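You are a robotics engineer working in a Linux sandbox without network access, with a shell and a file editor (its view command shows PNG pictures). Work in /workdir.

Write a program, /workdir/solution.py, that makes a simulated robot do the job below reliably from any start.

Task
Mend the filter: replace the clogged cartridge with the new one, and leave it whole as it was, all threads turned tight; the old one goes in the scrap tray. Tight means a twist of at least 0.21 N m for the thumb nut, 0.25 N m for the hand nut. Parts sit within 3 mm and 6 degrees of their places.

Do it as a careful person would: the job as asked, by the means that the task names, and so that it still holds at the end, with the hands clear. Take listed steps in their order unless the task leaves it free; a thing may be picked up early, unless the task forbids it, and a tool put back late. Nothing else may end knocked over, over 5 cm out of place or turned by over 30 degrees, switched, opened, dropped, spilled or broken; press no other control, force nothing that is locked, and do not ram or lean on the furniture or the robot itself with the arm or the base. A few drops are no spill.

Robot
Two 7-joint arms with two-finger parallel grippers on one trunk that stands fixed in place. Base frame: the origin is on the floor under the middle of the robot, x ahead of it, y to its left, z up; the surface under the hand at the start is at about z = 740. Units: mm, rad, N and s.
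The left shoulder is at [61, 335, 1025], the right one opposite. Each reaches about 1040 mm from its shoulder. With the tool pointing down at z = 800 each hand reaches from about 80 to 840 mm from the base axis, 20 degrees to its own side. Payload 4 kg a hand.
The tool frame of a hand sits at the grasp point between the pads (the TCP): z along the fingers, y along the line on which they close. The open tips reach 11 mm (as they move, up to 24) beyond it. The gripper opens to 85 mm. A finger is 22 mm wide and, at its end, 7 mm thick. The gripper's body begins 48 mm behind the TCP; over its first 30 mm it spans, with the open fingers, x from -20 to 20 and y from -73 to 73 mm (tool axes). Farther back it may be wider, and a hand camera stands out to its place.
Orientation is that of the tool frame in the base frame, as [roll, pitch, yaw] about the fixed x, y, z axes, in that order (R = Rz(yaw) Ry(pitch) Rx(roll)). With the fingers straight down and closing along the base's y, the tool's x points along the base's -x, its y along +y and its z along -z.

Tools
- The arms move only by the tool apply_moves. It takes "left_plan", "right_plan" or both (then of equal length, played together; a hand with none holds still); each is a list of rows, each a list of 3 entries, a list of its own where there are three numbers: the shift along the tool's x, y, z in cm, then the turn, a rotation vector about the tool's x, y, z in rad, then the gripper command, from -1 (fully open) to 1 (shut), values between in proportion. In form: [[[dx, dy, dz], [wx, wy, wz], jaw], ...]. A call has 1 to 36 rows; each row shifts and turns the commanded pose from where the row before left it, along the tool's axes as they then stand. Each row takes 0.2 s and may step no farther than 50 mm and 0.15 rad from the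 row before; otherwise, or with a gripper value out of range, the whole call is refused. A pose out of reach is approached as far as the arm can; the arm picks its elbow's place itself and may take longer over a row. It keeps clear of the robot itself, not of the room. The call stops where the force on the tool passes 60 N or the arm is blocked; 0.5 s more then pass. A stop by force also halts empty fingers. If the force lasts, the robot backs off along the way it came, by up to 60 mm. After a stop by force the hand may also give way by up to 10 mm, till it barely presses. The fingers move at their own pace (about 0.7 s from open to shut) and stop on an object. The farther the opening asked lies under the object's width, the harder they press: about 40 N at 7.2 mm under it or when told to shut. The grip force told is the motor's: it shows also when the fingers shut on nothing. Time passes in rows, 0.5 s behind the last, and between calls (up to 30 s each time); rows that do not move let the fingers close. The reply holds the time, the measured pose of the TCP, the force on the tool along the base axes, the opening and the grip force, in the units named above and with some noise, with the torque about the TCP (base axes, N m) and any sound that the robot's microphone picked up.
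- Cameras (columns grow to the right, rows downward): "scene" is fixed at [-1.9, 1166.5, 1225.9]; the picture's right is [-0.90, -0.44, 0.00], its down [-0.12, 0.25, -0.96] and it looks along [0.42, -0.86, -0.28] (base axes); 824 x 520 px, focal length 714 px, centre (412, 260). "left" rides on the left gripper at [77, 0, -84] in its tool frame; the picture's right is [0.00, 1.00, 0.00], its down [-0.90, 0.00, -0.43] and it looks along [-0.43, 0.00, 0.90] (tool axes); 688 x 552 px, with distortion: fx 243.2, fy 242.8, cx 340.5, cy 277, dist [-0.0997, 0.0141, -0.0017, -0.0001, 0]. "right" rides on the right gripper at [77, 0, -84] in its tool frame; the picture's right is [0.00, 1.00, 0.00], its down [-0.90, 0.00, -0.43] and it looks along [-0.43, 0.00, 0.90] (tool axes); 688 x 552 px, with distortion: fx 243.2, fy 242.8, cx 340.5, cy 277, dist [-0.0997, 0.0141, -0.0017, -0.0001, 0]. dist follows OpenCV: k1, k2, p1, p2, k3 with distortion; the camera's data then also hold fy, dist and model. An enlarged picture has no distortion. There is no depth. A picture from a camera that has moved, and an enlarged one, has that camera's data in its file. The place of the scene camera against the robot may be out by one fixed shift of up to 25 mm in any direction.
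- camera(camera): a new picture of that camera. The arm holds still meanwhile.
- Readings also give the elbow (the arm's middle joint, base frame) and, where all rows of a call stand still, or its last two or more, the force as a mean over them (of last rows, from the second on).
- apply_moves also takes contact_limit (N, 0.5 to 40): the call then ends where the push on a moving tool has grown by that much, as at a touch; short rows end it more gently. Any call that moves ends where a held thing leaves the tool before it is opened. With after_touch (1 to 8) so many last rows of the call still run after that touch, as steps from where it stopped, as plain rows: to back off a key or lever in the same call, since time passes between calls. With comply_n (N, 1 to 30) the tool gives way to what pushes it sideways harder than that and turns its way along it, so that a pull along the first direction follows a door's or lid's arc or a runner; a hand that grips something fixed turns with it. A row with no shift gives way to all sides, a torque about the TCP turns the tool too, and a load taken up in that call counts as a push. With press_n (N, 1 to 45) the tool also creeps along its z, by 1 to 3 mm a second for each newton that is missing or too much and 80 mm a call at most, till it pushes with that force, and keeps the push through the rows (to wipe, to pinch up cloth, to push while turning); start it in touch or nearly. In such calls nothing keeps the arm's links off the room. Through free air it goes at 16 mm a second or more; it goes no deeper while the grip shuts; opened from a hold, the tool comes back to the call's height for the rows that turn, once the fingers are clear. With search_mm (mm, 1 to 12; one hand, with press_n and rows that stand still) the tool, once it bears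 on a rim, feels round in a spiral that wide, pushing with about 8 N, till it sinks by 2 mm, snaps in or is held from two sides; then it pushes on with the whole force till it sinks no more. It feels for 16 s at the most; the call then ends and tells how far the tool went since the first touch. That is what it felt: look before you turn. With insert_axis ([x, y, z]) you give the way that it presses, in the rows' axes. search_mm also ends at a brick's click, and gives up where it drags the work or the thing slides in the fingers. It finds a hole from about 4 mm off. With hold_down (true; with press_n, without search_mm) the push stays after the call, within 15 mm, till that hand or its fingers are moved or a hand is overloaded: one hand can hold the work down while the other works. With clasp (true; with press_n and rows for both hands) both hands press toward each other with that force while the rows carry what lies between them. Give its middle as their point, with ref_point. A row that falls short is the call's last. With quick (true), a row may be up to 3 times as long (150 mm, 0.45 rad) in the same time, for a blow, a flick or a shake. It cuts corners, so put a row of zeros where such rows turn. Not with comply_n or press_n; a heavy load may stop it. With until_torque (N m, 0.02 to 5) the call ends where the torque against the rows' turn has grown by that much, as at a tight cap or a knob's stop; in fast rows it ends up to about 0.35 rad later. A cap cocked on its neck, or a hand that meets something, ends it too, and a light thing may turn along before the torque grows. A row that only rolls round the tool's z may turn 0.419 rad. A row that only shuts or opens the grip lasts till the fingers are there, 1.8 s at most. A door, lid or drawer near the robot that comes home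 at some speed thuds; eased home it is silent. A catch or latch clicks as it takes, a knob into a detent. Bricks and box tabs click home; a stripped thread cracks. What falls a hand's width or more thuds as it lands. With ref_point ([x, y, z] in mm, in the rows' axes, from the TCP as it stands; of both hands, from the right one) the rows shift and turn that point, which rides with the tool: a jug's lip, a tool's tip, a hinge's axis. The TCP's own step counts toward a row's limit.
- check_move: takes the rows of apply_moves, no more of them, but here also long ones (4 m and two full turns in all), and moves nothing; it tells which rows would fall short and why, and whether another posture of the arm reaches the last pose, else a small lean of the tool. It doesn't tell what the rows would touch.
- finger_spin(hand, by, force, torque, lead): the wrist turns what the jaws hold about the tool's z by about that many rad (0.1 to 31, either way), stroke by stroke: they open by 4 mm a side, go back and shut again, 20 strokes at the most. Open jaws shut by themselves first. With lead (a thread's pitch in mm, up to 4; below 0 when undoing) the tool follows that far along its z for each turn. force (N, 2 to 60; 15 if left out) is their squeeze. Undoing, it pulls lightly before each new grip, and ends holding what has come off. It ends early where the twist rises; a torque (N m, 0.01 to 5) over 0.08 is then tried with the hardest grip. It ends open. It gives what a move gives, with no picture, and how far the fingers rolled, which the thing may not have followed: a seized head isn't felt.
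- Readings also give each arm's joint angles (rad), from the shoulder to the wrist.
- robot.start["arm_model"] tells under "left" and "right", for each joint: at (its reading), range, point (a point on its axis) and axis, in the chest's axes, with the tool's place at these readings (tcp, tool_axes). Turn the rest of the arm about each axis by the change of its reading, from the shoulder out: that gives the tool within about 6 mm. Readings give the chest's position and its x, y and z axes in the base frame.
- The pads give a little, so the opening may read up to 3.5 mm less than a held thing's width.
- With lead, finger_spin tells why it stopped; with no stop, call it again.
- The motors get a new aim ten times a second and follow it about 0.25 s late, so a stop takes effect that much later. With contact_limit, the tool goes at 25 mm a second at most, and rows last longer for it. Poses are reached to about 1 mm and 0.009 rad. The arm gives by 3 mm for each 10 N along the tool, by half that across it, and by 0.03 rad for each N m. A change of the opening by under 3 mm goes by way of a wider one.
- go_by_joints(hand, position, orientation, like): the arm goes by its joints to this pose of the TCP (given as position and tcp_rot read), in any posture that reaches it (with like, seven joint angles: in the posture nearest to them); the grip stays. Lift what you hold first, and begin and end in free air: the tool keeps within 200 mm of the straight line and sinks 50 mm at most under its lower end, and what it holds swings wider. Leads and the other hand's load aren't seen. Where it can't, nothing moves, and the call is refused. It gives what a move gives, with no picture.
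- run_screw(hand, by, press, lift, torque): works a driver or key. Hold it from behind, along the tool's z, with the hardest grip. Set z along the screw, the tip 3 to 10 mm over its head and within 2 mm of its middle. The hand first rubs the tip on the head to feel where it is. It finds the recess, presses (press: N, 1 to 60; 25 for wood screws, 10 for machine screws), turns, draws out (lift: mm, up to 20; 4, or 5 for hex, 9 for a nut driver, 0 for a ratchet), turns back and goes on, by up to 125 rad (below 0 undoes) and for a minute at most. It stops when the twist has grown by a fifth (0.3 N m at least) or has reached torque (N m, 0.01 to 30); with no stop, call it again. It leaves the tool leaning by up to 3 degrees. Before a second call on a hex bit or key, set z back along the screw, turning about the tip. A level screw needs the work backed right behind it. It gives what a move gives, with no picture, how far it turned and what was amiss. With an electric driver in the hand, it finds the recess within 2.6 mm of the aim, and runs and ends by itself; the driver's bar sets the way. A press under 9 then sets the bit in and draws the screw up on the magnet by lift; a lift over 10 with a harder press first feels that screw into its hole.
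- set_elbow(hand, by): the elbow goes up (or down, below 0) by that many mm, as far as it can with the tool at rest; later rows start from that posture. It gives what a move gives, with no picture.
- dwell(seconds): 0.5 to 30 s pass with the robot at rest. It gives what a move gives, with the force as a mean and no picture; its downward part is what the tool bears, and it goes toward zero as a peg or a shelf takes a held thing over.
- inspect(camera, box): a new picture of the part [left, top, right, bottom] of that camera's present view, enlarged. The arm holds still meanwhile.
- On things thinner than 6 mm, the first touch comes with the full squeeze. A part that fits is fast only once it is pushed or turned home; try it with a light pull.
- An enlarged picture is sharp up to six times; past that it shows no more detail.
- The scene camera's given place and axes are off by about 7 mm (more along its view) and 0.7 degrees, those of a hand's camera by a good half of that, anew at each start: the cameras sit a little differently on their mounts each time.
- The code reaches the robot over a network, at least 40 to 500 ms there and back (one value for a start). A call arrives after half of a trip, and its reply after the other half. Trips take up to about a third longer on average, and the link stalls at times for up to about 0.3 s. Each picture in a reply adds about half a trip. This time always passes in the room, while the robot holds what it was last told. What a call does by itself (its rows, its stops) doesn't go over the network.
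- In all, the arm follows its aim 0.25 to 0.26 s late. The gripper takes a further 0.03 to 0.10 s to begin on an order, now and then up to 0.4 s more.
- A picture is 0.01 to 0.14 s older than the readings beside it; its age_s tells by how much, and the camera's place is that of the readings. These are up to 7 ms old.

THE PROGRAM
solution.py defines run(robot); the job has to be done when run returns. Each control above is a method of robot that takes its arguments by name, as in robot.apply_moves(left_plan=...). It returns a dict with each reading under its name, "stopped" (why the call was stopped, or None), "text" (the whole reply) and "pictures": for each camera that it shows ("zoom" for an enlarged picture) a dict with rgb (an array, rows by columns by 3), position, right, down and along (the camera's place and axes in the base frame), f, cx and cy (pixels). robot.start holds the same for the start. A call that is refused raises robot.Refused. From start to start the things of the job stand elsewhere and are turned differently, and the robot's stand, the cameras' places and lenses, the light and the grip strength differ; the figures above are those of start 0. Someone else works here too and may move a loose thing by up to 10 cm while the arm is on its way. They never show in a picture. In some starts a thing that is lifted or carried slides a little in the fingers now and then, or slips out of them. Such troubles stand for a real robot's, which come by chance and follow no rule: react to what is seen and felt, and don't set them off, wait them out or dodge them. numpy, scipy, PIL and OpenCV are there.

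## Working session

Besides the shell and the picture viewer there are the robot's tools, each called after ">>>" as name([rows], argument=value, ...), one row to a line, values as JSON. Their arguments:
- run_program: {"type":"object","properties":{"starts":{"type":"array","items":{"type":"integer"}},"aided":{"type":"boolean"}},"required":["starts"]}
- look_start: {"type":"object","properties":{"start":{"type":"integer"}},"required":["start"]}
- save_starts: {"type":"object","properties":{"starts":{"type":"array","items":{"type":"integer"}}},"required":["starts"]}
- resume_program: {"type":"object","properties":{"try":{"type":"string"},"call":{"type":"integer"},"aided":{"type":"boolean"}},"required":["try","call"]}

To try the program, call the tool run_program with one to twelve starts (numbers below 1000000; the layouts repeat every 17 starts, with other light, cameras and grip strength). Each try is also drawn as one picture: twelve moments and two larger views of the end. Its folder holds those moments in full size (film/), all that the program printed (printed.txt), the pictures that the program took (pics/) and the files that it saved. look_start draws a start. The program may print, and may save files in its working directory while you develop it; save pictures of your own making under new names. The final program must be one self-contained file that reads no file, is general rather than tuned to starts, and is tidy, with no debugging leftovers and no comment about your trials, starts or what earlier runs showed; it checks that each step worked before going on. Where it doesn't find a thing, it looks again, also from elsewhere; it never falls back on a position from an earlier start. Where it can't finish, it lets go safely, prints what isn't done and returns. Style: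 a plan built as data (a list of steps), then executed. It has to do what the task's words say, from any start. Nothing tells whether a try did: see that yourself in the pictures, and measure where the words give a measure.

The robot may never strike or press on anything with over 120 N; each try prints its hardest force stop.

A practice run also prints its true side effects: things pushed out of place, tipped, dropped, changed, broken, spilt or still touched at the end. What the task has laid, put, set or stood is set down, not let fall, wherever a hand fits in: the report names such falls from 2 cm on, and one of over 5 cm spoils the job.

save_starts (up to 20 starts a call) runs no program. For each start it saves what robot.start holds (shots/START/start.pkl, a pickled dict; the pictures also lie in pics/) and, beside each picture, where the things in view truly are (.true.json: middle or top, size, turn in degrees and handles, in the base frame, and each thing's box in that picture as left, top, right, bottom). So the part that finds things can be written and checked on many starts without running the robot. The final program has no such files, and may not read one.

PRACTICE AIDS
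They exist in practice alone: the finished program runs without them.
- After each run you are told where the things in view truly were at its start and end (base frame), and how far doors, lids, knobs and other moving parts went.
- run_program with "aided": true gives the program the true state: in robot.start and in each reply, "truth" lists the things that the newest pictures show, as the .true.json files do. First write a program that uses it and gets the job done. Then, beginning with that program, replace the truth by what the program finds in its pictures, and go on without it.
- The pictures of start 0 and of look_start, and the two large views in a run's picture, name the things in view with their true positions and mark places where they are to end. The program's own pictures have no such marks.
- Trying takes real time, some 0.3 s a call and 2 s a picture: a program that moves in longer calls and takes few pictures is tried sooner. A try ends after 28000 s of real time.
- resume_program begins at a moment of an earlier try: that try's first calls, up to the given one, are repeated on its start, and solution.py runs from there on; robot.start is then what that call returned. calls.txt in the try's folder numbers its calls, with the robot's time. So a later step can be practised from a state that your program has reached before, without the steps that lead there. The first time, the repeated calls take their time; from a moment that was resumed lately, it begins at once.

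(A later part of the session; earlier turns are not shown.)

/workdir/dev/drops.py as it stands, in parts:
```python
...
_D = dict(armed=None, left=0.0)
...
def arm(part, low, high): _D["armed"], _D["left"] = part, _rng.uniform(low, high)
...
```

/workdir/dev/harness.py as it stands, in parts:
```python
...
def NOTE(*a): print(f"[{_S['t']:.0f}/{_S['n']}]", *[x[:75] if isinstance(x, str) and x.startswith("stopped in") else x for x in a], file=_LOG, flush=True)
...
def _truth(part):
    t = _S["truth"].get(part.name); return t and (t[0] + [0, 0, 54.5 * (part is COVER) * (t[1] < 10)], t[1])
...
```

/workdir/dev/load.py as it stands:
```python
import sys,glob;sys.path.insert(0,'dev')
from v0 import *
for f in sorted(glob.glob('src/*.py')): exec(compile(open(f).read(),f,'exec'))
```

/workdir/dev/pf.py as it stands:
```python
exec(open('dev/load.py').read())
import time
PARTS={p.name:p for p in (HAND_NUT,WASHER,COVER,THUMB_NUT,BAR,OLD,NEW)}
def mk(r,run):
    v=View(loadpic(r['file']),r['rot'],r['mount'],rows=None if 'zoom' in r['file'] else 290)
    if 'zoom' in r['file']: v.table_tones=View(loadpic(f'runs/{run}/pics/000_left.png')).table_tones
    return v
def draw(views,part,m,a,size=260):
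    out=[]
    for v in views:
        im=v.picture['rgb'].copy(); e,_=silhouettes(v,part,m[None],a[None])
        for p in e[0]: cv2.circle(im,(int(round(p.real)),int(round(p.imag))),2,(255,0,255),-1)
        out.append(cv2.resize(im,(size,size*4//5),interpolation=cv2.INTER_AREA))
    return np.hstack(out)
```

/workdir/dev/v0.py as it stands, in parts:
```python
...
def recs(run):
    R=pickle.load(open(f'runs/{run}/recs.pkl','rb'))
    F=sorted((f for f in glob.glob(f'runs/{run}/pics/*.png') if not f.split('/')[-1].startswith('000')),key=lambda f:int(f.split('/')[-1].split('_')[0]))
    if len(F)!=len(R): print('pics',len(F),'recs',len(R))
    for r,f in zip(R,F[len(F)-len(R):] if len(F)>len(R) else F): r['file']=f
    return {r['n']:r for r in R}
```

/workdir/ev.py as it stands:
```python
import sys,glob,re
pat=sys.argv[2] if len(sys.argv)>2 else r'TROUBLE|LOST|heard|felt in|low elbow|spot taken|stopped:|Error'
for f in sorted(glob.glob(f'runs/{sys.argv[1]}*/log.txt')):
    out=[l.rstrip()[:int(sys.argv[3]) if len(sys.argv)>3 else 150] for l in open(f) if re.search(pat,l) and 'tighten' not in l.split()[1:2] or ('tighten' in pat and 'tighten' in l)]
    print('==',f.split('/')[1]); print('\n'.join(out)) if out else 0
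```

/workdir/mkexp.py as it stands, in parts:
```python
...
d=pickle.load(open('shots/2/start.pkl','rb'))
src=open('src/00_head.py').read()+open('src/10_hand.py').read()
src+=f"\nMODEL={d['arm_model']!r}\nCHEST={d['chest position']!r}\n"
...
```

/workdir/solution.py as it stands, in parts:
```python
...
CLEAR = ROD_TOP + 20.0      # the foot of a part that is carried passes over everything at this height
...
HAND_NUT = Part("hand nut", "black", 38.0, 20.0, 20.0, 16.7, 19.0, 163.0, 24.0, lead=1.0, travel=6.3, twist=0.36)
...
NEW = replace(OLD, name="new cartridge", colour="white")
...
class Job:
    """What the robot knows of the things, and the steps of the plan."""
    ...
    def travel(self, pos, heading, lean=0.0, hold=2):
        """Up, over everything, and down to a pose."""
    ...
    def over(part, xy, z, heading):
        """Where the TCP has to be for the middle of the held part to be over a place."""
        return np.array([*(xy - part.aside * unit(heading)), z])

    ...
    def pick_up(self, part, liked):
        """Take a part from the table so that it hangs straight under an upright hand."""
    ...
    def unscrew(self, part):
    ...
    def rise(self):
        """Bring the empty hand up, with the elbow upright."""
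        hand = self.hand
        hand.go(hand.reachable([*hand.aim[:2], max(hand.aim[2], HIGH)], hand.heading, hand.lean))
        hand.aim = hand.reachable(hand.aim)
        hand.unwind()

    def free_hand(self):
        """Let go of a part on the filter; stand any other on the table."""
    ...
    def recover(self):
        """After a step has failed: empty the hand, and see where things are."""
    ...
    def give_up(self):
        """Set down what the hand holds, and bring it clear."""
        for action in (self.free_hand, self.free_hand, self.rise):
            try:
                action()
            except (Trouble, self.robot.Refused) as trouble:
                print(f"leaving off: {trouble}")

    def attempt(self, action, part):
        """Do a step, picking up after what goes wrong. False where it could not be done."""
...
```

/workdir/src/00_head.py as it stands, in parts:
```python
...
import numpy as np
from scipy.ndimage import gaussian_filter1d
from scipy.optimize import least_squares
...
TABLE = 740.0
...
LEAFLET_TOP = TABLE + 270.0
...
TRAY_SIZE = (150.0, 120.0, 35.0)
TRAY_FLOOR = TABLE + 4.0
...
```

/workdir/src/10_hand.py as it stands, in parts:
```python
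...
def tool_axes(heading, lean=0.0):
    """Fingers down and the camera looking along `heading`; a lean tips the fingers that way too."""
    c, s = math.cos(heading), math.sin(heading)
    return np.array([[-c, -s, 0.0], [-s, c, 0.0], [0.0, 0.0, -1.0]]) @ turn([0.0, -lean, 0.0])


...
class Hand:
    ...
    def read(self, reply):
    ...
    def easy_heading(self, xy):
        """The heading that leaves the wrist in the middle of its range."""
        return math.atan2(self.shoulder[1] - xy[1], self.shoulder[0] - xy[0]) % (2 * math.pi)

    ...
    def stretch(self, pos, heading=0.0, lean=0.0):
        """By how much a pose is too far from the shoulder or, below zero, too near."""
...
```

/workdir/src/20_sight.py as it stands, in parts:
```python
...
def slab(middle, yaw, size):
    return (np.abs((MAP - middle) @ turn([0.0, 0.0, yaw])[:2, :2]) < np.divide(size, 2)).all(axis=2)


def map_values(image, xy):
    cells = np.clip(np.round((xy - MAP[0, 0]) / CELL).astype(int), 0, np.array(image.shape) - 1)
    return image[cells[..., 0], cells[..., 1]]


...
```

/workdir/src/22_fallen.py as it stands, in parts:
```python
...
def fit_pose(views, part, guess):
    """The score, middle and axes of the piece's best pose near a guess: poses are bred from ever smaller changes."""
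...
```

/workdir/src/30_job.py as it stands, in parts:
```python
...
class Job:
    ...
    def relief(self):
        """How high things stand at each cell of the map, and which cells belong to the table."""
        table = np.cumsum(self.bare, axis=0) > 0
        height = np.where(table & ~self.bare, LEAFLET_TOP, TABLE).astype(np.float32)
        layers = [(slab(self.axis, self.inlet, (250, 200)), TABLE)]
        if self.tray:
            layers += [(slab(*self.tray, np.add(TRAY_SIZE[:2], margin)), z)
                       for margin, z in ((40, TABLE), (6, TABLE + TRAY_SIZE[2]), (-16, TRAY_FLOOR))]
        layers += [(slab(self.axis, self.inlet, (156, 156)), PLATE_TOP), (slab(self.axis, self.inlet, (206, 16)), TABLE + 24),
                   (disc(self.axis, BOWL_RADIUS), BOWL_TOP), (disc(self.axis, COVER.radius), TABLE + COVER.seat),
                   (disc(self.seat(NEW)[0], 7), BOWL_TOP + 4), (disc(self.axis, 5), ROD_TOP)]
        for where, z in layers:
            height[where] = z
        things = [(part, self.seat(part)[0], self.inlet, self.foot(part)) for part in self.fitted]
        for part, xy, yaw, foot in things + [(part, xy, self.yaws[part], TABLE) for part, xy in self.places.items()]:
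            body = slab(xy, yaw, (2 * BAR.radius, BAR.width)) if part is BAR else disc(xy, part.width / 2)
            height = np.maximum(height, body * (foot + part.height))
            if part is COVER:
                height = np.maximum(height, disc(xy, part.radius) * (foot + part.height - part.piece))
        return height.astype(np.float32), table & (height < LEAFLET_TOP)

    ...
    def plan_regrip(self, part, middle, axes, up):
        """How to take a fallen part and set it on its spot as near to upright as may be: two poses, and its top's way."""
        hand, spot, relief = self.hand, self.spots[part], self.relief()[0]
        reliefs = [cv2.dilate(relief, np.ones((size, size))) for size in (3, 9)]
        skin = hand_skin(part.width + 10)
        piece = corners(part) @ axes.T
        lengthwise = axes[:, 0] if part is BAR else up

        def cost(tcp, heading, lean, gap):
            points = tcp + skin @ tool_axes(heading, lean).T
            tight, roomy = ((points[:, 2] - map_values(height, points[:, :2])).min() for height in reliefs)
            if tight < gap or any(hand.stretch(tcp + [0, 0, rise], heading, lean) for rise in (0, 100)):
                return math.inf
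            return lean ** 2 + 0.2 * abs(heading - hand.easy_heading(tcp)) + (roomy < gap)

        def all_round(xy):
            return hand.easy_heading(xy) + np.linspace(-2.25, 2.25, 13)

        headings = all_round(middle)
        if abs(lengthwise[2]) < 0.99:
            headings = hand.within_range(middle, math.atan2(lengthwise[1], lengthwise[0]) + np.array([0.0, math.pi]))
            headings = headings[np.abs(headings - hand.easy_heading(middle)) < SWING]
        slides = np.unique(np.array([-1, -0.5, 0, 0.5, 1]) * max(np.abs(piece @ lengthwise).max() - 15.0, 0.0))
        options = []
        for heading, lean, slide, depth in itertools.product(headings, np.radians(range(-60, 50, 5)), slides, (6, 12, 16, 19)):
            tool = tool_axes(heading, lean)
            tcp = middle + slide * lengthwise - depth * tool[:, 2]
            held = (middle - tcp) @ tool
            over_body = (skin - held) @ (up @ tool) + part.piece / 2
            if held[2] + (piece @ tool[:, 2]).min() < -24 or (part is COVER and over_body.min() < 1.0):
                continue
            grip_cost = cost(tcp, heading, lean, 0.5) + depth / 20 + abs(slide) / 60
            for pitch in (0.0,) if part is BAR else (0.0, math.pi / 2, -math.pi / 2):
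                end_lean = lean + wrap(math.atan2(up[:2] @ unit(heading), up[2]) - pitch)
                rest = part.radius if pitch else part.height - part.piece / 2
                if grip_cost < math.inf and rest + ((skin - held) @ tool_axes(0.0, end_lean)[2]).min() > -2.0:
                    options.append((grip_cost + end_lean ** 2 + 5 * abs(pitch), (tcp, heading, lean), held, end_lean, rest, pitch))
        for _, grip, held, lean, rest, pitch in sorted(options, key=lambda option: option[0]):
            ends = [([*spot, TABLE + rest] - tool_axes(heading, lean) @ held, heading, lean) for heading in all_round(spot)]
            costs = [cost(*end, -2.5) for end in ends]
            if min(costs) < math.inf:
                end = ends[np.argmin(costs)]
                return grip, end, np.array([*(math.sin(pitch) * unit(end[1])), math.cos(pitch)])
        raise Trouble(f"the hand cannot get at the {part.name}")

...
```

View /tmp/m.png

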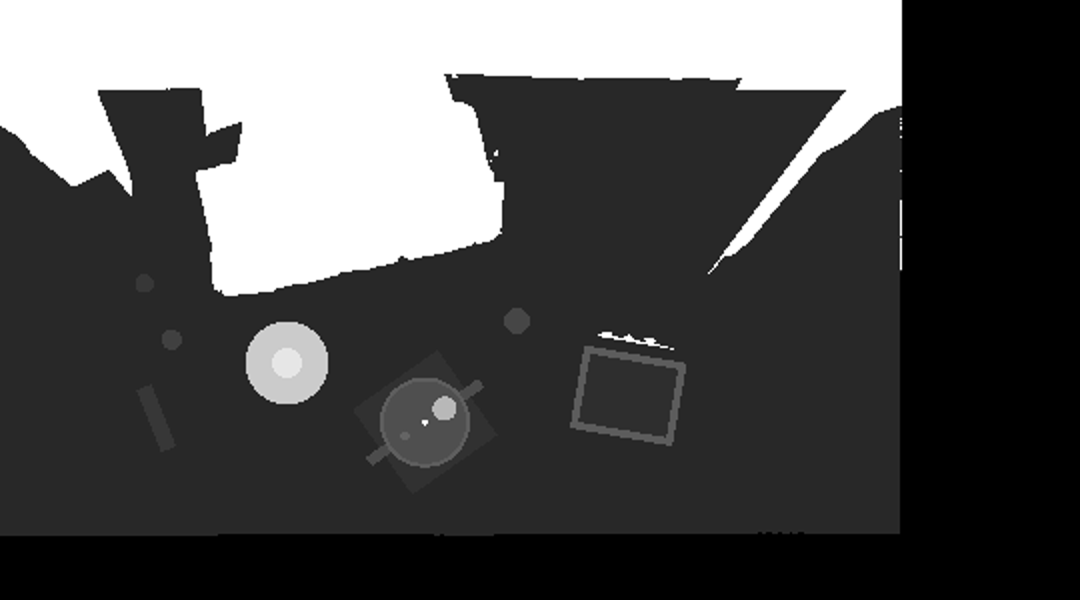

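```bash
cd /workdir && python3 - <<'EOF'
p='src/30_job.py'
s=open(p).read()
s=s.replace('''        height = np.where(table & ~self.bare, LEAFLET_TOP, TABLE).astype(np.float32)
        layers = [(slab(self.axis, self.inlet, (250, 200)), TABLE)]
        if self.tray:
            layers += [(slab(*self.tray, np.add(TRAY_SIZE[:2], margin)), z)
                       for margin, z in ((40, TABLE), (6, TABLE + TRAY_SIZE[2]), (-16, TRAY_FLOOR))]
        layers += [(slab''','''        unknown, layers = table & ~self.bare & ~slab(self.axis, self.inlet, (240, 190)), []
        if self.tray:
            unknown &= ~slab(*self.tray, np.add(TRAY_SIZE[:2], 30))
            layers += [(slab(*self.tray, np.add(TRAY_SIZE[:2], margin)), z)
                       for margin, z in ((6, TABLE + TRAY_SIZE[2]), (-16, TRAY_FLOOR))]
        height = np.where(binary_opening(unknown, np.ones((13, 13))), LEAFLET_TOP, TABLE)
        layers += [(slab''')
s=s.replace('''for size in (3, 9)]''','''for size in (1, 3, 9)]''')
s=s.replace('''        def cost(tcp, heading, lean, gap):
            points = tcp + skin @ tool_axes(heading, lean).T
            tight, roomy = ((points[:, 2] - map_values(height, points[:, :2])).min() for height in reliefs)
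            if tight < gap or any(hand.stretch(tcp + [0, 0, rise], heading, lean) for rise in (0, 100)):
                return math.inf
            return lean ** 2 + 0.2 * abs(heading - hand.easy_heading(tcp)) + (roomy < gap)
''','''        def cost(tcp, heading, lean, gap, swing=0.0):
            points = tcp + skin @ tool_axes(heading, lean).T
            touches, tight, near = (points[:, 2:] - map_values(reliefs, points[:, :2])).min(axis=0) < gap
            if touches or any(hand.stretch(tcp + [0, 0, rise], heading, lean) for rise in (0, 100)):
                return math.inf
            return lean ** 2 + 0.3 * abs(abs(heading - hand.easy_heading(tcp)) - swing) + 8 * tight + near
''')
s=s.replace("reliefs = [cv2.dilate(relief, np.ones((size, size))) for size in (1, 3, 9)]","reliefs = np.dstack([cv2.dilate(relief, np.ones((size, size))) for size in (1, 3, 9)])")
s=s.replace('''        for heading, lean, slide, depth in itertools.product(headings, np.radians(range(-60, 50, 5)), slides, (6, 12, 16, 19)):
            tool = tool_axes(heading, lean)
            tcp = middle + slide * lengthwise - depth * tool[:, 2]
''','''        pad = [(across, 0.0, depth) for across in (-7.0, 0.0, 7.0) for depth in (6.0, 12.0, 16.0, 19.0)]
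        for heading, lean, slide, point in itertools.product(headings, np.radians(range(-60, 50, 5)), slides, pad):
            tool = tool_axes(heading, lean)
            tcp = middle + slide * lengthwise - tool @ point
''')
s=s.replace("+ depth / 20 + abs(slide) / 60","+ np.abs(point).sum() / 20 + abs(slide) / 60")
s=s.replace("costs = [cost(*end, -2.5) for end in ends]","costs = [cost(*end, -2.5, abs(pitch)) for end in ends]")
s=s.replace("np.array(image.shape) - 1)","np.array(image.shape[:2]) - 1)")
open(p,'w').write(s)
p='src/20_sight.py'
s=open(p).read()
s=s.replace("np.array(image.shape) - 1)","np.array(image.shape[:2]) - 1)")
open(p,'w').write(s)
p='src/00_head.py'
s=open(p).read()
s=s.replace("import gaussian_filter1d","import binary_opening, gaussian_filter1d")
open(p,'w').write(s)
EOF
python3 /tmp/b.py
```

```text
[379, 382, 386, 390, 394] [array([342., 516., 750.]), array([426., 552., 750.]), array([666., 504., 800.])] 2.1927545070648193
new cartridge [344, 525, 758] [1. 0. 0.] grip [347.44 525.   777.95] [180.  30.] end [457.86 654.36 778.44] [196.42 -60.  ] [-0. -0.  1.] 1.0
new cartridge [344, 525, 758] [-1.  0.  0.] grip [344. 525. 774.] [180.   0.] end [477. 660. 774.] [131.97   0.  ] [-0.67  0.74  0.  ] 0.8
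new cartridge [335, 200, 795] [0.81 0.58 0.1 ] grip [358.68 216.87 810.13] [215.47  35.  ] end [467.45 652.56 805.46] [217.91 -49.19] [-0. -0.  1.] 1.4
thumb nut [300, 400, 747] [ 0.  0. -1.] grip [301.25 406.74 766.05] [259.52  40.  ] end [470.09 568.27 761.85] [121.34 -50.  ] [ 0.52 -0.85  0.  ] 1.7
thumb nut [320, 150, 773] [0. 0. 1.] grip [321.47 151.11 793.16] [37.03 15.  ] end [478.36 551.15 769.16] [207.29  15.  ] [-0. -0.  1.] 1.6
hand nut [600, -50, 759] [0. 1. 0.] grip [600. -50. 765.] [90.  0.] end [507.  33. 765.] [59.95  0.  ] [0.5  0.87 0.  ] 0.4
sealing washer [300, 450, 754] [0.71 0.71 0.  ] grip [311.   461.   766.95] [225.  30.] end [545.09 580.9  760.56] [184.86 -60.  ] [-0. -0.  1.] 0.3
filter cover [500, 500, 802] [0. 1. 0.] grip [500.   516.26 808.36] [270.  45.] end [438.89 381.8  874.26] [143.35 -45.  ] [-0.  0.  1.] 0.2
```

```bash
cd /workdir && cat > dev/x1.py <<'EOF'

def drop_test(job, part, low, high, action):
    """carry, drop, recover"""
    arm(part, low, high)
    try:
        job.rise(); action()
        NOTE("NODROP", part.name); job.free_hand()
    except Lost as t:
        job.lost.add(t.part)
    except (Trouble, job.robot.Refused) as t:
        NOTE("TROUBLE before drop", t)
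    _D["armed"] = None
    for k in range(3):
        try:
            job.recover(); NOTE("RECOVERED", part.name, "try", k, _truth(part)); return True
        except (Trouble, job.robot.Refused) as t:
            NOTE("TROUBLE", t)
            if "not to be seen" in str(t) and part in job.lost: break
    NOTE("FAILED", part.name, _truth(part)); job.lost.clear(); job.give_up(); return False
def carry(job, part):
    def go():
        job.pick_up(part, job.hand.easy_heading(job.axis))
        job.travel(job.over(part, job.axis, CLEAR + part.grip, job.hand.heading), job.hand.heading)
    return go
EOF
cat > /tmp/x.py <<'EOF'
def _run(robot):
    job = Job(robot); job.attempt("survey", None)
    for k in range(2):
        if not drop_test(job, NEW, 150, 300, carry(job, NEW)): break
    if drop_test(job, HAND_NUT, 40, 200, lambda: job.unscrew(HAND_NUT)) and HAND_NUT in job.places:
        drop_test(job, HAND_NUT, 150, 330, carry(job, HAND_NUT))
EOF
cat src/*.py dev/harness.py dev/drops.py dev/x1.py /tmp/x.py > solution.py
```

```text
(no output)
```

>>> run_program(starts=[0,1,3,5,9,11], aided=true)

```text
start 0: the program ran to its end; ended at 844 s after 502 calls; force stops 0; side effects: none; picture: runs/019_start0/film.png
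truly, at the start (base frame, mm): filter head middle [454.0, 168.0, 827.0], turned -106.0 degrees; new cartridge middle [441.0, 406.0, 778.0], turned 110.0 degrees; carbon cartridge middle [444.0, 133.0, 804.0], turned -106.0 degrees; clamp bar middle [454.0, 168.0, 841.0], turned -106.0 degrees; filter cover middle [454.0, 168.0, 829.0], turned -106.0 degrees; sealing washer middle [454.0, 168.0, 898.0], turned -106.0 degrees; thumb nut middle [454.0, 168.0, 854.0], turned -106.0 degrees; hand nut middle [454.0, 168.0, 913.0], turned -106.0 degrees; clogged cartridge middle [464.0, 202.0, 804.0], turned -106.0 degrees; scrap top [508.0, -101.0, 744.0], turned -82.0 degrees; scrap tray middle [508.0, -101.0, 757.0], turned -82.0 degrees; filter leaflet middle [750.0, 246.0, 873.0], turned -95.0 degrees
truly, at the end (base frame, mm): filter head middle [454.0, 168.0, 827.0], turned -106.0 degrees; new cartridge middle [367.0, -150.0, 778.0], turned -25.0 degrees; carbon cartridge middle [444.0, 133.0, 804.0], turned -106.0 degrees; clamp bar middle [454.0, 168.0, 841.0], turned -106.0 degrees; filter cover middle [454.0, 168.0, 829.0], turned -106.0 degrees; sealing washer middle [454.0, 168.0, 898.0], turned -106.0 degrees; thumb nut middle [454.0, 168.0, 854.0], turned -106.0 degrees; hand nut middle [648.0, 359.0, 759.0], turned 121.0 degrees; clogged cartridge middle [464.0, 202.0, 804.0], turned -106.0 degrees; scrap top [508.0, -101.0, 744.0], turned -82.0 degrees; filter leaflet middle [750.0, 246.0, 873.0], turned -95.0 degrees

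start 1: the program ran to its end; ended at 829 s after 462 calls; force stops 0; side effects: none; picture: runs/019_start1/film.png
truly, at the start (base frame, mm): filter head middle [411.0, 195.0, 827.0], turned -40.0 degrees; new cartridge middle [466.0, 420.0, 778.0], turned 25.0 degrees; carbon cartridge middle [439.0, 172.0, 804.0], turned -40.0 degrees; clamp bar middle [411.0, 195.0, 841.0], turned -40.0 degrees; filter cover middle [411.0, 195.0, 829.0], turned -40.0 degrees; sealing washer middle [411.0, 195.0, 898.0], turned -40.0 degrees; thumb nut middle [411.0, 195.0, 854.0], turned -40.0 degrees; hand nut middle [411.0, 195.0, 913.0], turned -40.0 degrees; clogged cartridge middle [384.0, 218.0, 804.0], turned -40.0 degrees; scrap top [431.0, -91.0, 744.0], turned -88.0 degrees; scrap tray middle [431.0, -91.0, 757.0], turned -88.0 degrees; filter leaflet middle [714.0, 438.0, 873.0], turned -91.0 degrees
truly, at the end (base frame, mm): filter head middle [411.0, 195.0, 827.0], turned -40.0 degrees; new cartridge middle [602.0, 315.0, 758.0], turned 179.0 degrees; carbon cartridge middle [439.0, 172.0, 804.0], turned -40.0 degrees; clamp bar middle [411.0, 195.0, 841.0], turned -40.0 degrees; filter cover middle [411.0, 195.0, 829.0], turned -40.0 degrees; sealing washer middle [411.0, 195.0, 898.0], turned -40.0 degrees; thumb nut middle [411.0, 195.0, 854.0], turned -40.0 degrees; hand nut middle [512.0, 470.0, 750.0], turned 66.0 degrees; clogged cartridge middle [384.0, 218.0, 804.0], turned -40.0 degrees; scrap top [431.0, -91.0, 744.0], turned -88.0 degrees; scrap tray middle [431.0, -91.0, 757.0], turned -88.0 degrees; filter leaflet middle [714.0, 438.0, 873.0], turned -91.0 degrees

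start 3: the program ran to its end; ended at 1305 s after 681 calls; force stops 0; side effects: none; picture: runs/019_start3/film.png
truly, at the start (base frame, mm): filter head middle [392.0, 188.0, 827.0], turned -100.0 degrees; new cartridge middle [290.0, 35.0, 778.0], turned -161.0 degrees; carbon cartridge middle [386.0, 153.0, 804.0], turned -100.0 degrees; clamp bar middle [392.0, 188.0, 841.0], turned -100.0 degrees; filter cover middle [392.0, 188.0, 829.0], turned -100.0 degrees; sealing washer middle [392.0, 188.0, 898.0], turned -100.0 degrees; thumb nut middle [392.0, 188.0, 854.0], turned -100.0 degrees; hand nut middle [392.0, 188.0, 913.0], turned -100.0 degrees; clogged cartridge middle [398.0, 223.0, 804.0], turned -100.0 degrees; scrap top [327.0, -161.0, 744.0], turned -103.0 degrees; filter leaflet middle [689.0, 433.0, 873.0], turned -90.0 degrees; scrap tray middle [327.0, -161.0, 757.0], turned -103.0 degrees
truly, at the end (base frame, mm): filter head middle [392.0, 188.0, 827.0], turned -100.0 degrees; new cartridge middle [343.0, 693.0, 778.0], turned -111.0 degrees; carbon cartridge middle [386.0, 153.0, 804.0], turned -100.0 degrees; clamp bar middle [392.0, 188.0, 841.0], turned -100.0 degrees; filter cover middle [391.0, 188.0, 829.0], turned -100.0 degrees; sealing washer middle [391.0, 188.0, 898.0], turned -99.0 degrees; thumb nut middle [392.0, 188.0, 854.0], turned -100.0 degrees; hand nut middle [334.0, 574.0, 759.0], turned -135.0 degrees; clogged cartridge middle [398.0, 224.0, 804.0], turned -100.0 degrees; scrap top [327.0, -161.0, 744.0], turned -103.0 degrees; filter leaflet middle [689.0, 433.0, 873.0], turned -90.0 degrees

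start 5: the program ran to its end; ended at 1066 s after 630 calls; force stops 0; side effects: rf knob on the floor; picture: runs/019_start5/film.png
truly, at the start (base frame, mm): filter head middle [587.0, 100.0, 827.0], turned -113.0 degrees; new cartridge middle [538.0, 294.0, 778.0], turned 116.0 degrees; carbon cartridge middle [572.0, 67.0, 804.0], turned -113.0 degrees; clamp bar middle [587.0, 100.0, 841.0], turned -113.0 degrees; filter cover middle [587.0, 100.0, 829.0], turned -113.0 degrees; sealing washer middle [587.0, 100.0, 898.0], turned -113.0 degrees; thumb nut middle [587.0, 100.0, 854.0], turned -113.0 degrees; hand nut middle [587.0, 100.0, 913.0], turned -113.0 degrees; clogged cartridge middle [601.0, 133.0, 804.0], turned -113.0 degrees; scrap top [538.0, -248.0, 744.0], turned -55.0 degrees; scrap tray middle [538.0, -248.0, 757.0], turned -55.0 degrees
truly, at the end (base frame, mm): filter head middle [587.0, 100.0, 827.0], turned -113.0 degrees; new cartridge middle [630.0, 292.0, 778.0], turned 107.0 degrees; carbon cartridge middle [572.0, 67.0, 804.0], turned -113.0 degrees; clamp bar middle [587.0, 100.0, 841.0], turned -113.0 degrees; filter cover middle [587.0, 100.0, 829.0], turned -113.0 degrees; sealing washer middle [587.0, 100.0, 898.0], turned -113.0 degrees; thumb nut middle [587.0, 100.0, 854.0], turned -113.0 degrees; clogged cartridge middle [601.0, 133.0, 804.0], turned -113.0 degrees; scrap top [538.0, -248.0, 744.0], turned -55.0 degrees; scrap tray middle [538.0, -248.0, 757.0], turned -55.0 degrees

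start 9: the program ran to its end; ended at 1073 s after 599 calls; force stops 0; side effects: rf knob on the floor; picture: runs/019_start9/film.png
truly, at the start (base frame, mm): filter head middle [424.0, 110.0, 827.0], turned -41.0 degrees; new cartridge middle [390.0, 361.0, 778.0], turned -46.0 degrees; carbon cartridge middle [451.0, 86.0, 804.0], turned -41.0 degrees; clamp bar middle [424.0, 110.0, 841.0], turned -41.0 degrees; filter cover middle [424.0, 110.0, 829.0], turned -41.0 degrees; sealing washer middle [424.0, 110.0, 898.0], turned -41.0 degrees; thumb nut middle [424.0, 110.0, 854.0], turned -41.0 degrees; hand nut middle [424.0, 110.0, 913.0], turned -41.0 degrees; clogged cartridge middle [397.0, 134.0, 804.0], turned -41.0 degrees; scrap top [438.0, -191.0, 744.0], turned -87.0 degrees; scrap tray middle [438.0, -191.0, 757.0], turned -87.0 degrees; filter leaflet middle [711.0, 372.0, 873.0], turned -91.0 degrees
truly, at the end (base frame, mm): filter head middle [424.0, 110.0, 827.0], turned -41.0 degrees; new cartridge middle [375.0, 318.0, 778.0], turned -124.0 degrees; carbon cartridge middle [451.0, 86.0, 804.0], turned -41.0 degrees; clamp bar middle [424.0, 110.0, 841.0], turned -41.0 degrees; filter cover middle [424.0, 110.0, 829.0], turned -41.0 degrees; sealing washer middle [424.0, 110.0, 898.0], turned -41.0 degrees; thumb nut middle [424.0, 110.0, 854.0], turned -41.0 degrees; clogged cartridge middle [397.0, 134.0, 804.0], turned -41.0 degrees; scrap top [438.0, -191.0, 744.0], turned -87.0 degrees; filter leaflet middle [711.0, 372.0, 873.0], turned -91.0 degrees

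start 11: the program ran to its end; ended at 853 s after 520 calls; force stops 0; side effects: none; picture: runs/019_start11/film.png
truly, at the start (base frame, mm): filter head middle [396.0, 90.0, 827.0], turned -70.0 degrees; new cartridge middle [438.0, 312.0, 778.0], turned 160.0 degrees; carbon cartridge middle [408.0, 56.0, 804.0], turned -70.0 degrees; clamp bar middle [396.0, 90.0, 841.0], turned -70.0 degrees; filter cover middle [396.0, 90.0, 829.0], turned -70.0 degrees; sealing washer middle [396.0, 90.0, 898.0], turned -70.0 degrees; thumb nut middle [396.0, 90.0, 854.0], turned -70.0 degrees; hand nut middle [396.0, 90.0, 913.0], turned -70.0 degrees; clogged cartridge middle [384.0, 124.0, 804.0], turned -70.0 degrees; scrap top [448.0, -260.0, 744.0], turned -105.0 degrees; scrap tray middle [448.0, -260.0, 757.0], turned -105.0 degrees; filter leaflet middle [747.0, 307.0, 873.0], turned -87.0 degrees
truly, at the end (base frame, mm): filter head middle [396.0, 90.0, 827.0], turned -70.0 degrees; new cartridge middle [383.0, 287.0, 758.0], turned 176.0 degrees; carbon cartridge middle [409.0, 56.0, 804.0], turned -70.0 degrees; clamp bar middle [396.0, 90.0, 841.0], turned -70.0 degrees; filter cover middle [396.0, 90.0, 829.0], turned -70.0 degrees; sealing washer middle [396.0, 90.0, 898.0], turned -70.0 degrees; thumb nut middle [396.0, 90.0, 854.0], turned -70.0 degrees; hand nut middle [543.0, 230.0, 750.0], turned -26.0 degrees; clogged cartridge middle [384.0, 124.0, 804.0], turned -70.0 degrees; scrap top [448.0, -260.0, 744.0], turned -105.0 degrees
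```

```bash
cd /workdir; python3 ev.py 019 'TROUBLE|MISSED|DROP|TRACKED|RECOVERED|FAILED|regrip|Error|Trace' 170 | sed 's/  */ /g; s/array//g'
```

```text
== 019_start0
[81/57] DROP new cartridge row 0 of 6 from [ 441.1 404.5 1010.6]
[142/101] TRACKED new cartridge [441.07 438.93 757.67] up [0.02 1. 0.02] err [ 0.07 -3.07 -0.33] tilt 90 from axis 275
[154/107] regrip [441.21 445.81 767.5 ] [268.84 35. ] [ 360.85 -141.8 782.08] [122.13 -53.84] [-0. 0. 1.]
[247/161] TRACKED new cartridge [395.82 112.13 747.3 ] up [ 0.96 -0.28 0.01] err [ 28.82 262.13 -30.7 ] tilt 0 from axis 329
[258/167] TROUBLE the hand cannot get at the new cartridge
[444/285] MISSED new cartridge (([ 367., -150., 778.]), 0)
[460/294] TROUBLE the new cartridge is not to be seen
[460/294] FAILED new cartridge (([ 367., -150., 778.]), 0)
[635/353] DROP hand nut row 2 of 6 from [453.8 167.2 956.3]
[699/400] TRACKED hand nut [648.39 358.49 755.73] up [-0.53 0.85 0.01] err [ 0.39 -0.51 -3.27] tilt 87 from axis 272
[709/403] TROUBLE the hand cannot get at the hand nut
[766/448] TRACKED hand nut [648.5 358.51 756.21] up [-0.53 0.85 0.01] err [ 0.5 -0.49 -2.79] tilt 87 from axis 272
[774/451] TROUBLE the hand cannot get at the hand nut
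[832/495] TRACKED hand nut [648.65 358.84 755.5 ] up [-0.53 0.85 0.02] err [ 0.65 -0.16 -3.5 ] tilt 87 from axis 272
[840/498] TROUBLE the hand cannot get at the hand nut
[840/498] FAILED hand nut (([648., 359., 759.]), 87)
== 019_start1
[91/55] DROP new cartridge row 2 of 6 from [ 464.3 420.8 1009.9]
[130/81] TRACKED new cartridge [602.02 319.76 757.02] up [-0.02 -1. 0.01] err [ 0.02 4.76 -0.98] tilt 90 from axis 226
[138/84] TROUBLE the hand cannot get at the new cartridge
[207/128] TRACKED new cartridge [601.44 319.25 758. ] up [-0.03 -1. 0.04] err [-0.56 4.25 0. ] tilt 90 from axis 226
[214/131] TROUBLE the hand cannot get at the new cartridge
[280/175] TRACKED new cartridge [601.56 319.58 756.61] up [-0.03 -1. 0.03] err [-0.44 4.58 -1.39] tilt 90 from axis 226
[287/178] TROUBLE the hand cannot get at the new cartridge
[287/178] FAILED new cartridge (([602., 315., 758.]), 90)
[472/242] DROP hand nut row 5 of 6 from [410.4 194.2 956.3]
[516/270] TRACKED hand nut [567.05 49.85 747.2 ] up [-0.04 0.04 1. ] err [ 0.05 0.85 -2.8 ] tilt 0 from axis 214
[535/282] RECOVERED hand nut try 0 (([567., 49., 750.]), 0)
[561/300] DROP hand nut row 3 of 6 from [563.5 50.3 955.3]
[596/326] TRACKED hand nut [412.48 13.06 748.63] up [-0.08 0.03 1. ] err [ 0.48 0.06 -1.37] tilt 180 from axis 182
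[605/329] regrip [412.48 13.06 764.63] [94.88 0. ] [513. 471. 766.] [240.72 0. ] [-0. -0. 1.]
[676/368] TRACKED hand nut [511.51 470.61 749.61] up [-0.07 0.05 1. ] err [-0.49 0.61 -0.39] tilt 180 from axis 293
[700/382] TROUBLE the hand cannot get at the hand nut
[740/408] TRACKED hand nut [512.39 470.56 749.49] up [-0.16 0.07 0.98] err [ 0.39 0.56 -0.51] tilt 180 from axis 293
[749/411] TROUBLE the hand cannot get at the hand nut
[817/455] TRACKED hand nut [512.16 470.14 751.29] up [-0.1 0.3 0.95] err [0.16 0.14 1.29] tilt 180 from axis 293
[824/458] TROUBLE the hand cannot get at the hand nut
[824/458] FAILED hand nut (([512., 470., 750.]), 180)
== 019_start11
[84/57] DROP new cartridge row 1 of 6 from [ 438.3 311.1 1009.8]
[144/101] TRACKED new cartridge [616.52 323.88 758.09] up [ 0.75 -0.66 -0.05] err [-1.48 3.88 0.09] tilt 90 from axis 319
[151/104] regrip [590.4 347. 768.17] [138.48 -35. ] [386.15 326.28 766.34] [ 86.52 -37.85] [-0.06 -1. 0. ]
[238/159] TRACKED new cartridge [334.43 142.97 747.55] up [ 0.94 0.34 -0.01] err [ -48.57 -144.03 -10.45] tilt 90 from axis 197
[249/165] TROUBLE the hand cannot get at the new cartridge
[312/210] TRACKED new cartridge [458.97 38.36 742.47] up [-0.91 -0.37 -0.2 ] err [ 75.97 -248.64 -15.53] tilt 90 from axis 197
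[317/213] TROUBLE the hand cannot get at the new cartridge
[381/258] TRACKED new cartridge [459.15 38.43 741.26] up [-0.91 -0.37 -0.2 ] err [ 76.15 -248.57 -16.74] tilt 90 from axis 197
[386/261] TROUBLE the hand cannot get at the new cartridge
[386/261] FAILED new cartridge (([383., 287., 758.]), 90)
[565/329] DROP hand nut row 3 of 5 from [397.8 91.6 956.1]
[606/357] TRACKED hand nut [512.67 207.98 747.79] up [-0.25 0.02 0.97] err [ 2.67 0.98 -2.21] tilt 0 from axis 163
[624/369] RECOVERED hand nut try 0 (([510., 207., 750.]), 0)
[644/385] DROP hand nut row 1 of 5 from [507.8 205.2 957.7]
[675/411] TRACKED hand nut [482.33 160.07 757.64] up [0.96 0.28 0.02] err [ 0.33 0.07 -1.36] tilt 90 from axis 110
[682/414] regrip [492.57 163.09 766.52] [196.47 20. ] [540.96 239.45 760.83] [103.55 -69.01] [-0. 0. 1.]
[741/452] TRACKED hand nut [545.63 230.73 747.85] up [-0.31 -0.05 0.95] err [ 2.63 0.73 -2.15] tilt 0 from axis 202
[752/458] TROUBLE the hand cannot get at the hand nut
[789/484] TRACKED hand nut [544.11 230.22 748.17] up [-0.05 0.02 1. ] err [ 1.11 0.22 -1.83] tilt 0 from axis 202
[798/487] TROUBLE the hand cannot get at the hand nut
[837/513] TRACKED hand nut [545.49 230.22 747.69] up [-0.28 0.04 0.96] err [ 2.49 0.22 -2.31] tilt 0 from axis 202
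[846/516] TROUBLE the hand cannot get at the hand nut
[846/516] FAILED hand nut (([543., 230., 750.]), 0)
== 019_start3
[98/57] DROP new cartridge row 1 of 5 from [ 290.4 33.9 1010.7]
[171/101] TRACKED new cartridge [339.68 126.84 744.05] up [ 0.98 -0.17 0.03] err [-16.32 75.84 -13.95] tilt 90 from axis 142
[179/104] TROUBLE the hand cannot get at the new cartridge
[381/213] TRACKED new cartridge [354.02 54.32 756.72] up [ 0.31 -0.95 -0.01] err [-1.98 3.32 -1.28] tilt 90 from axis 142
[392/216] regrip [359.19 38.25 766.45] [107.81 35. ] [335.22 691.48 791.79] [188.83 -55.54] [-0. -0. 1.]
[627/346] MISSED new cartridge (([343., 693., 778.]), 0)
[648/355] TROUBLE the new cartridge is not to be seen
[648/355] FAILED new cartridge (([343., 693., 778.]), 0)
[839/419] DROP hand nut row 1 of 6 from [392.4 188.7 957. ]
[888/447] TRACKED hand nut [512.65 116.03 747.53] up [-0.07 0.03 1. ] err [ 0.65 0.03 -2.47] tilt 180 from axis 141
[914/461] regrip [517.29 113.77 767.11] [154.08 35. ] [325.1 589.79 764.16] [135.23 -55. ] [ 0.71 -0.7 0. ]
[992/501] TRACKED hand nut [333.31 574.6 756.26] up [ 0.71 -0.71 0.03] err [-0.69 0.6 -2.74] tilt 90 from axis 390
[1005/507] TROUBLE the hand cannot get at the hand nut
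[1141/589] TRACKED hand nut [333.34 574.95 757.03] up [ 0.72 -0.69 0.03] err [-0.66 0.95 -1.97] tilt 90 from axis 390
[1150/592] TROUBLE the hand cannot get at the hand nut
[1290/674] TRACKED hand nut [333.31 575.09 757.95] up [ 0.72 -0.69 0. ] err [-0.69 1.09 -1.05] tilt 90 from axis 389
[1298/677] TROUBLE the hand cannot get at the hand nut
[1298/677] FAILED hand nut (([334., 574., 759.]), 90)
== 019_start5
[87/56] DROP new cartridge row 0 of 5 from [ 537.7 292.3 1011.3]
[155/100] TRACKED new cartridge [587.68 450.07 756.78] up [-0.25 -0.97 0.02] err [ 0.68 3.07 -1.22] tilt 90 from axis 348
[162/103] regrip [585.94 443.41 766.61] [255.31 -35. ] [631.41 300.58 782.08] [261.63 53.82] [-0. -0. 1.]
[261/162] TRACKED new cartridge [577.96 179.89 743.88] up [ 0.92 -0.39 0.06] err [ -52.04 -112.11 -34.12] tilt 0 from axis 197
[271/168] TROUBLE the hand cannot get at the new cartridge
[402/249] TRACKED new cartridge [651.29 149.05 742.15] up [-0.92 0.38 0.07] err [ 21.29 -142.95 -35.85] tilt 0 from axis 197
[408/252] TROUBLE the hand cannot get at the new cartridge
[539/333] TRACKED new cartridge [652.49 147.85 744.18] up [-0.92 0.37 -0.11] err [ 22.49 -144.15 -33.82] tilt 0 from axis 198
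[547/336] TROUBLE the hand cannot get at the new cartridge
[547/336] FAILED new cartridge (([630., 292., 778.]), 0)
[737/408] DROP hand nut row 5 of 15 from [586.8 99.4 956.7]
[808/455] TRACKED hand nut [800.24 415.16 783.25] up [0.97 0.22 0.06] err [-110.76 -358.84 764.25] tilt 90 from axis 748
[814/458] TROUBLE the hand cannot get at the hand nut
[936/539] TRACKED hand nut [800.49 420.11 779.01] up [1. 0.05 0.07] err [-110.51 -353.89 760.01] tilt 90 from axis 748
[941/542] TROUBLE the hand cannot get at the hand nut
[1055/623] TRACKED hand nut [800.34 419.67 778.63] up [1. 0.07 0.06] err [-110.66 -354.33 759.63] tilt 90 from axis 748
[1061/626] TROUBLE the hand cannot get at the hand nut
[1061/626] FAILED hand nut (([911., 774., 19.]), 90)
== 019_start9
[93/56] DROP new cartridge row 3 of 5 from [388.8 361.9 830.9]
[168/102] TRACKED new cartridge [486.04 407.91 758.37] up [ 0.89 0.46 -0.01] err [-2.96 -2.09 0.37] tilt 90 from axis 307
[174/105] regrip [488.52 409.17 774.12] [207.16 10. ] [368.8 335.53 777.56] [113.1 -80.79] [-0. 0. 1.]
[276/161] TRACKED new cartridge [396.71 188.18 734.43] up [ 0.64 0.76 -0.13] err [ 21.71 -129.82 -43.57] tilt 0 from axis 214
[287/167] TROUBLE the hand cannot get at the new cartridge
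[356/211] TRACKED new cartridge [396.55 188.16 734.35] up [ 0.67 0.73 -0.13] err [ 21.55 -129.84 -43.65] tilt 0 from axis 214
[363/214] TROUBLE the hand cannot get at the new cartridge
[434/258] TRACKED new cartridge [396.63 188.26 733.81] up [-0.66 -0.75 0.06] err [ 21.63 -129.74 -44.19] tilt 0 from axis 214
[440/261] TROUBLE the hand cannot get at the new cartridge
[440/261] FAILED new cartridge (([375., 318., 778.]), 0)
[622/322] DROP hand nut row 3 of 5 from [424.8 109. 955.1]
[670/350] TRACKED hand nut [499.86 222.32 746.81] up [-0.07 0.06 1. ] err [ 0.86 -0.68 -3.19] tilt 0 from axis 136
[691/362] RECOVERED hand nut try 0 (([499., 223., 750.]), 0)
[715/379] DROP hand nut row 1 of 4 from [498.2 221.2 959. ]
[787/424] TRACKED hand nut [635.82 373.73 779.4 ] up [ 1. -0.04 0.03] err [ 10.82 -789.27 769.4 ] tilt 180 from axis 1072
[794/427] TROUBLE the hand cannot get at the hand nut
[926/508] TRACKED hand nut [637.04 377.15 781.62] up [-0.99 0.11 0.02] err [ 12.04 -785.85 771.62] tilt 180 from axis 1072
[933/511] TROUBLE the hand cannot get at the hand nut
[1061/592] TRACKED hand nut [633.65 239.57 791.92] up [-0.98 0.03 0.19] err [ 8.65 -923.43 781.92] tilt 180 from axis 1072
[1066/595] TROUBLE the hand cannot get at the hand nut
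[1066/595] FAILED hand nut (([ 625., 1163., 10.]), 180)
```

```bash
cd /workdir && cat >> dev/pf.py <<'EOF'
def tracks(run):
    """yields (part, truth, wide views, zoom triples, relief)"""
    R=recs(run)
    for name,n0,n1,t,res,rel,n2 in pickle.load(open(f'runs/{run}/tracks.pkl','rb')):
        ns=[n for n in R if n0<n<=n2]
        wide=[n for n in ns if 'zoom' not in R[n]['file']]; zs=[n for n in ns if 'zoom' in R[n]['file']]
        yield dict(run=run,part=PARTS[name],t=t,wide=wide,zooms=[zs[i:i+3] for i in range(0,len(zs),3)],rel=rel,R=R,res=res)
def aim_of(vs):
    """the point that three zooms are centred on"""
    A=np.zeros((3,3));b=np.zeros(3)
    for v in vs:
        p=v.picture;h,w=p['rgb'].shape[:2]
        d=v.axes@np.array([(w/2-p['cx'])/p['f'],(h/2-p['cy'])/p.get('fy',p['f']),1]);d/=np.linalg.norm(d);P=np.eye(3)-np.outer(d,d);A+=P;b+=P@v.place
    return np.linalg.solve(A,b)
EOF
cat > /tmp/b.py <<'EOF'
exec(open('dev/pf.py').read())
rows=[]
for run,k in (('019_start0',1),('019_start3',0),('019_start11',1),('019_start9',1),('019_start1',0)):
    T=list(tracks(run))[k];R=T['R']
    v=mk(R[T['wide'][0]],run); im=cv2.resize(v.picture['rgb'][:300],(550,240)); row=[im]
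    for zs in T['zooms'][:3]:
        vs=[mk(R[n],run) for n in zs]; g=aim_of(vs); s,m,a=fit_pose(vs,T['part'],g); print(run,g.round(),round(s,2),m.round(),T['t'])
        row.append(draw(vs[:1],T['part'],m,a,300))
    row=np.hstack(row); rows.append(np.pad(row,((0,0),(0,1450-row.shape[1]),(0,0))))
Image.fromarray(np.vstack(rows)).save('/tmp/m.png')
EOF
python3 /tmp/b.py
```

```text
019_start0 [650. 167. 803.] 0.38 [669. 166. 790.] (array([ 367., -150.,  778.]), 0)
019_start0 [637.  52. 804.] 0.34 [657.  62. 795.] (array([ 367., -150.,  778.]), 0)
019_start0 [392.  88. 755.] 0.58 [396. 112. 747.] (array([ 367., -150.,  778.]), 0)
019_start3 [344. 133. 744.] 0.59 [340. 127. 744.] (array([356.,  51., 758.]), 90)
019_start3 [ 233. -178.  780.] 0.46 [ 224. -179.  769.] (array([356.,  51., 758.]), 90)
019_start3 [597. 342. 818.] 0.34 [613. 346. 792.] (array([356.,  51., 758.]), 90)
019_start11 [417. 181. 753.] 0.54 [411. 170. 746.] (array([383., 287., 758.]), 90)
019_start11 [333. 153. 752.] 0.58 [335. 143. 747.] (array([383., 287., 758.]), 90)
019_start11 [222. 343. 748.] 0.27 [205. 342. 761.] (array([383., 287., 758.]), 90)
019_start9 [391. 200. 755.] 0.54 [397. 188. 734.] (array([375., 318., 778.]), 0)
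019_start9 [231. 755. 810.] 0.3 [238. 762. 838.] (array([375., 318., 778.]), 0)
019_start9 [333. 133. 757.] 0.5 [344. 127. 746.] (array([375., 318., 778.]), 0)
019_start1 [611. 330. 751.] 0.75 [602. 320. 757.] (array([602., 315., 758.]), 90)
```

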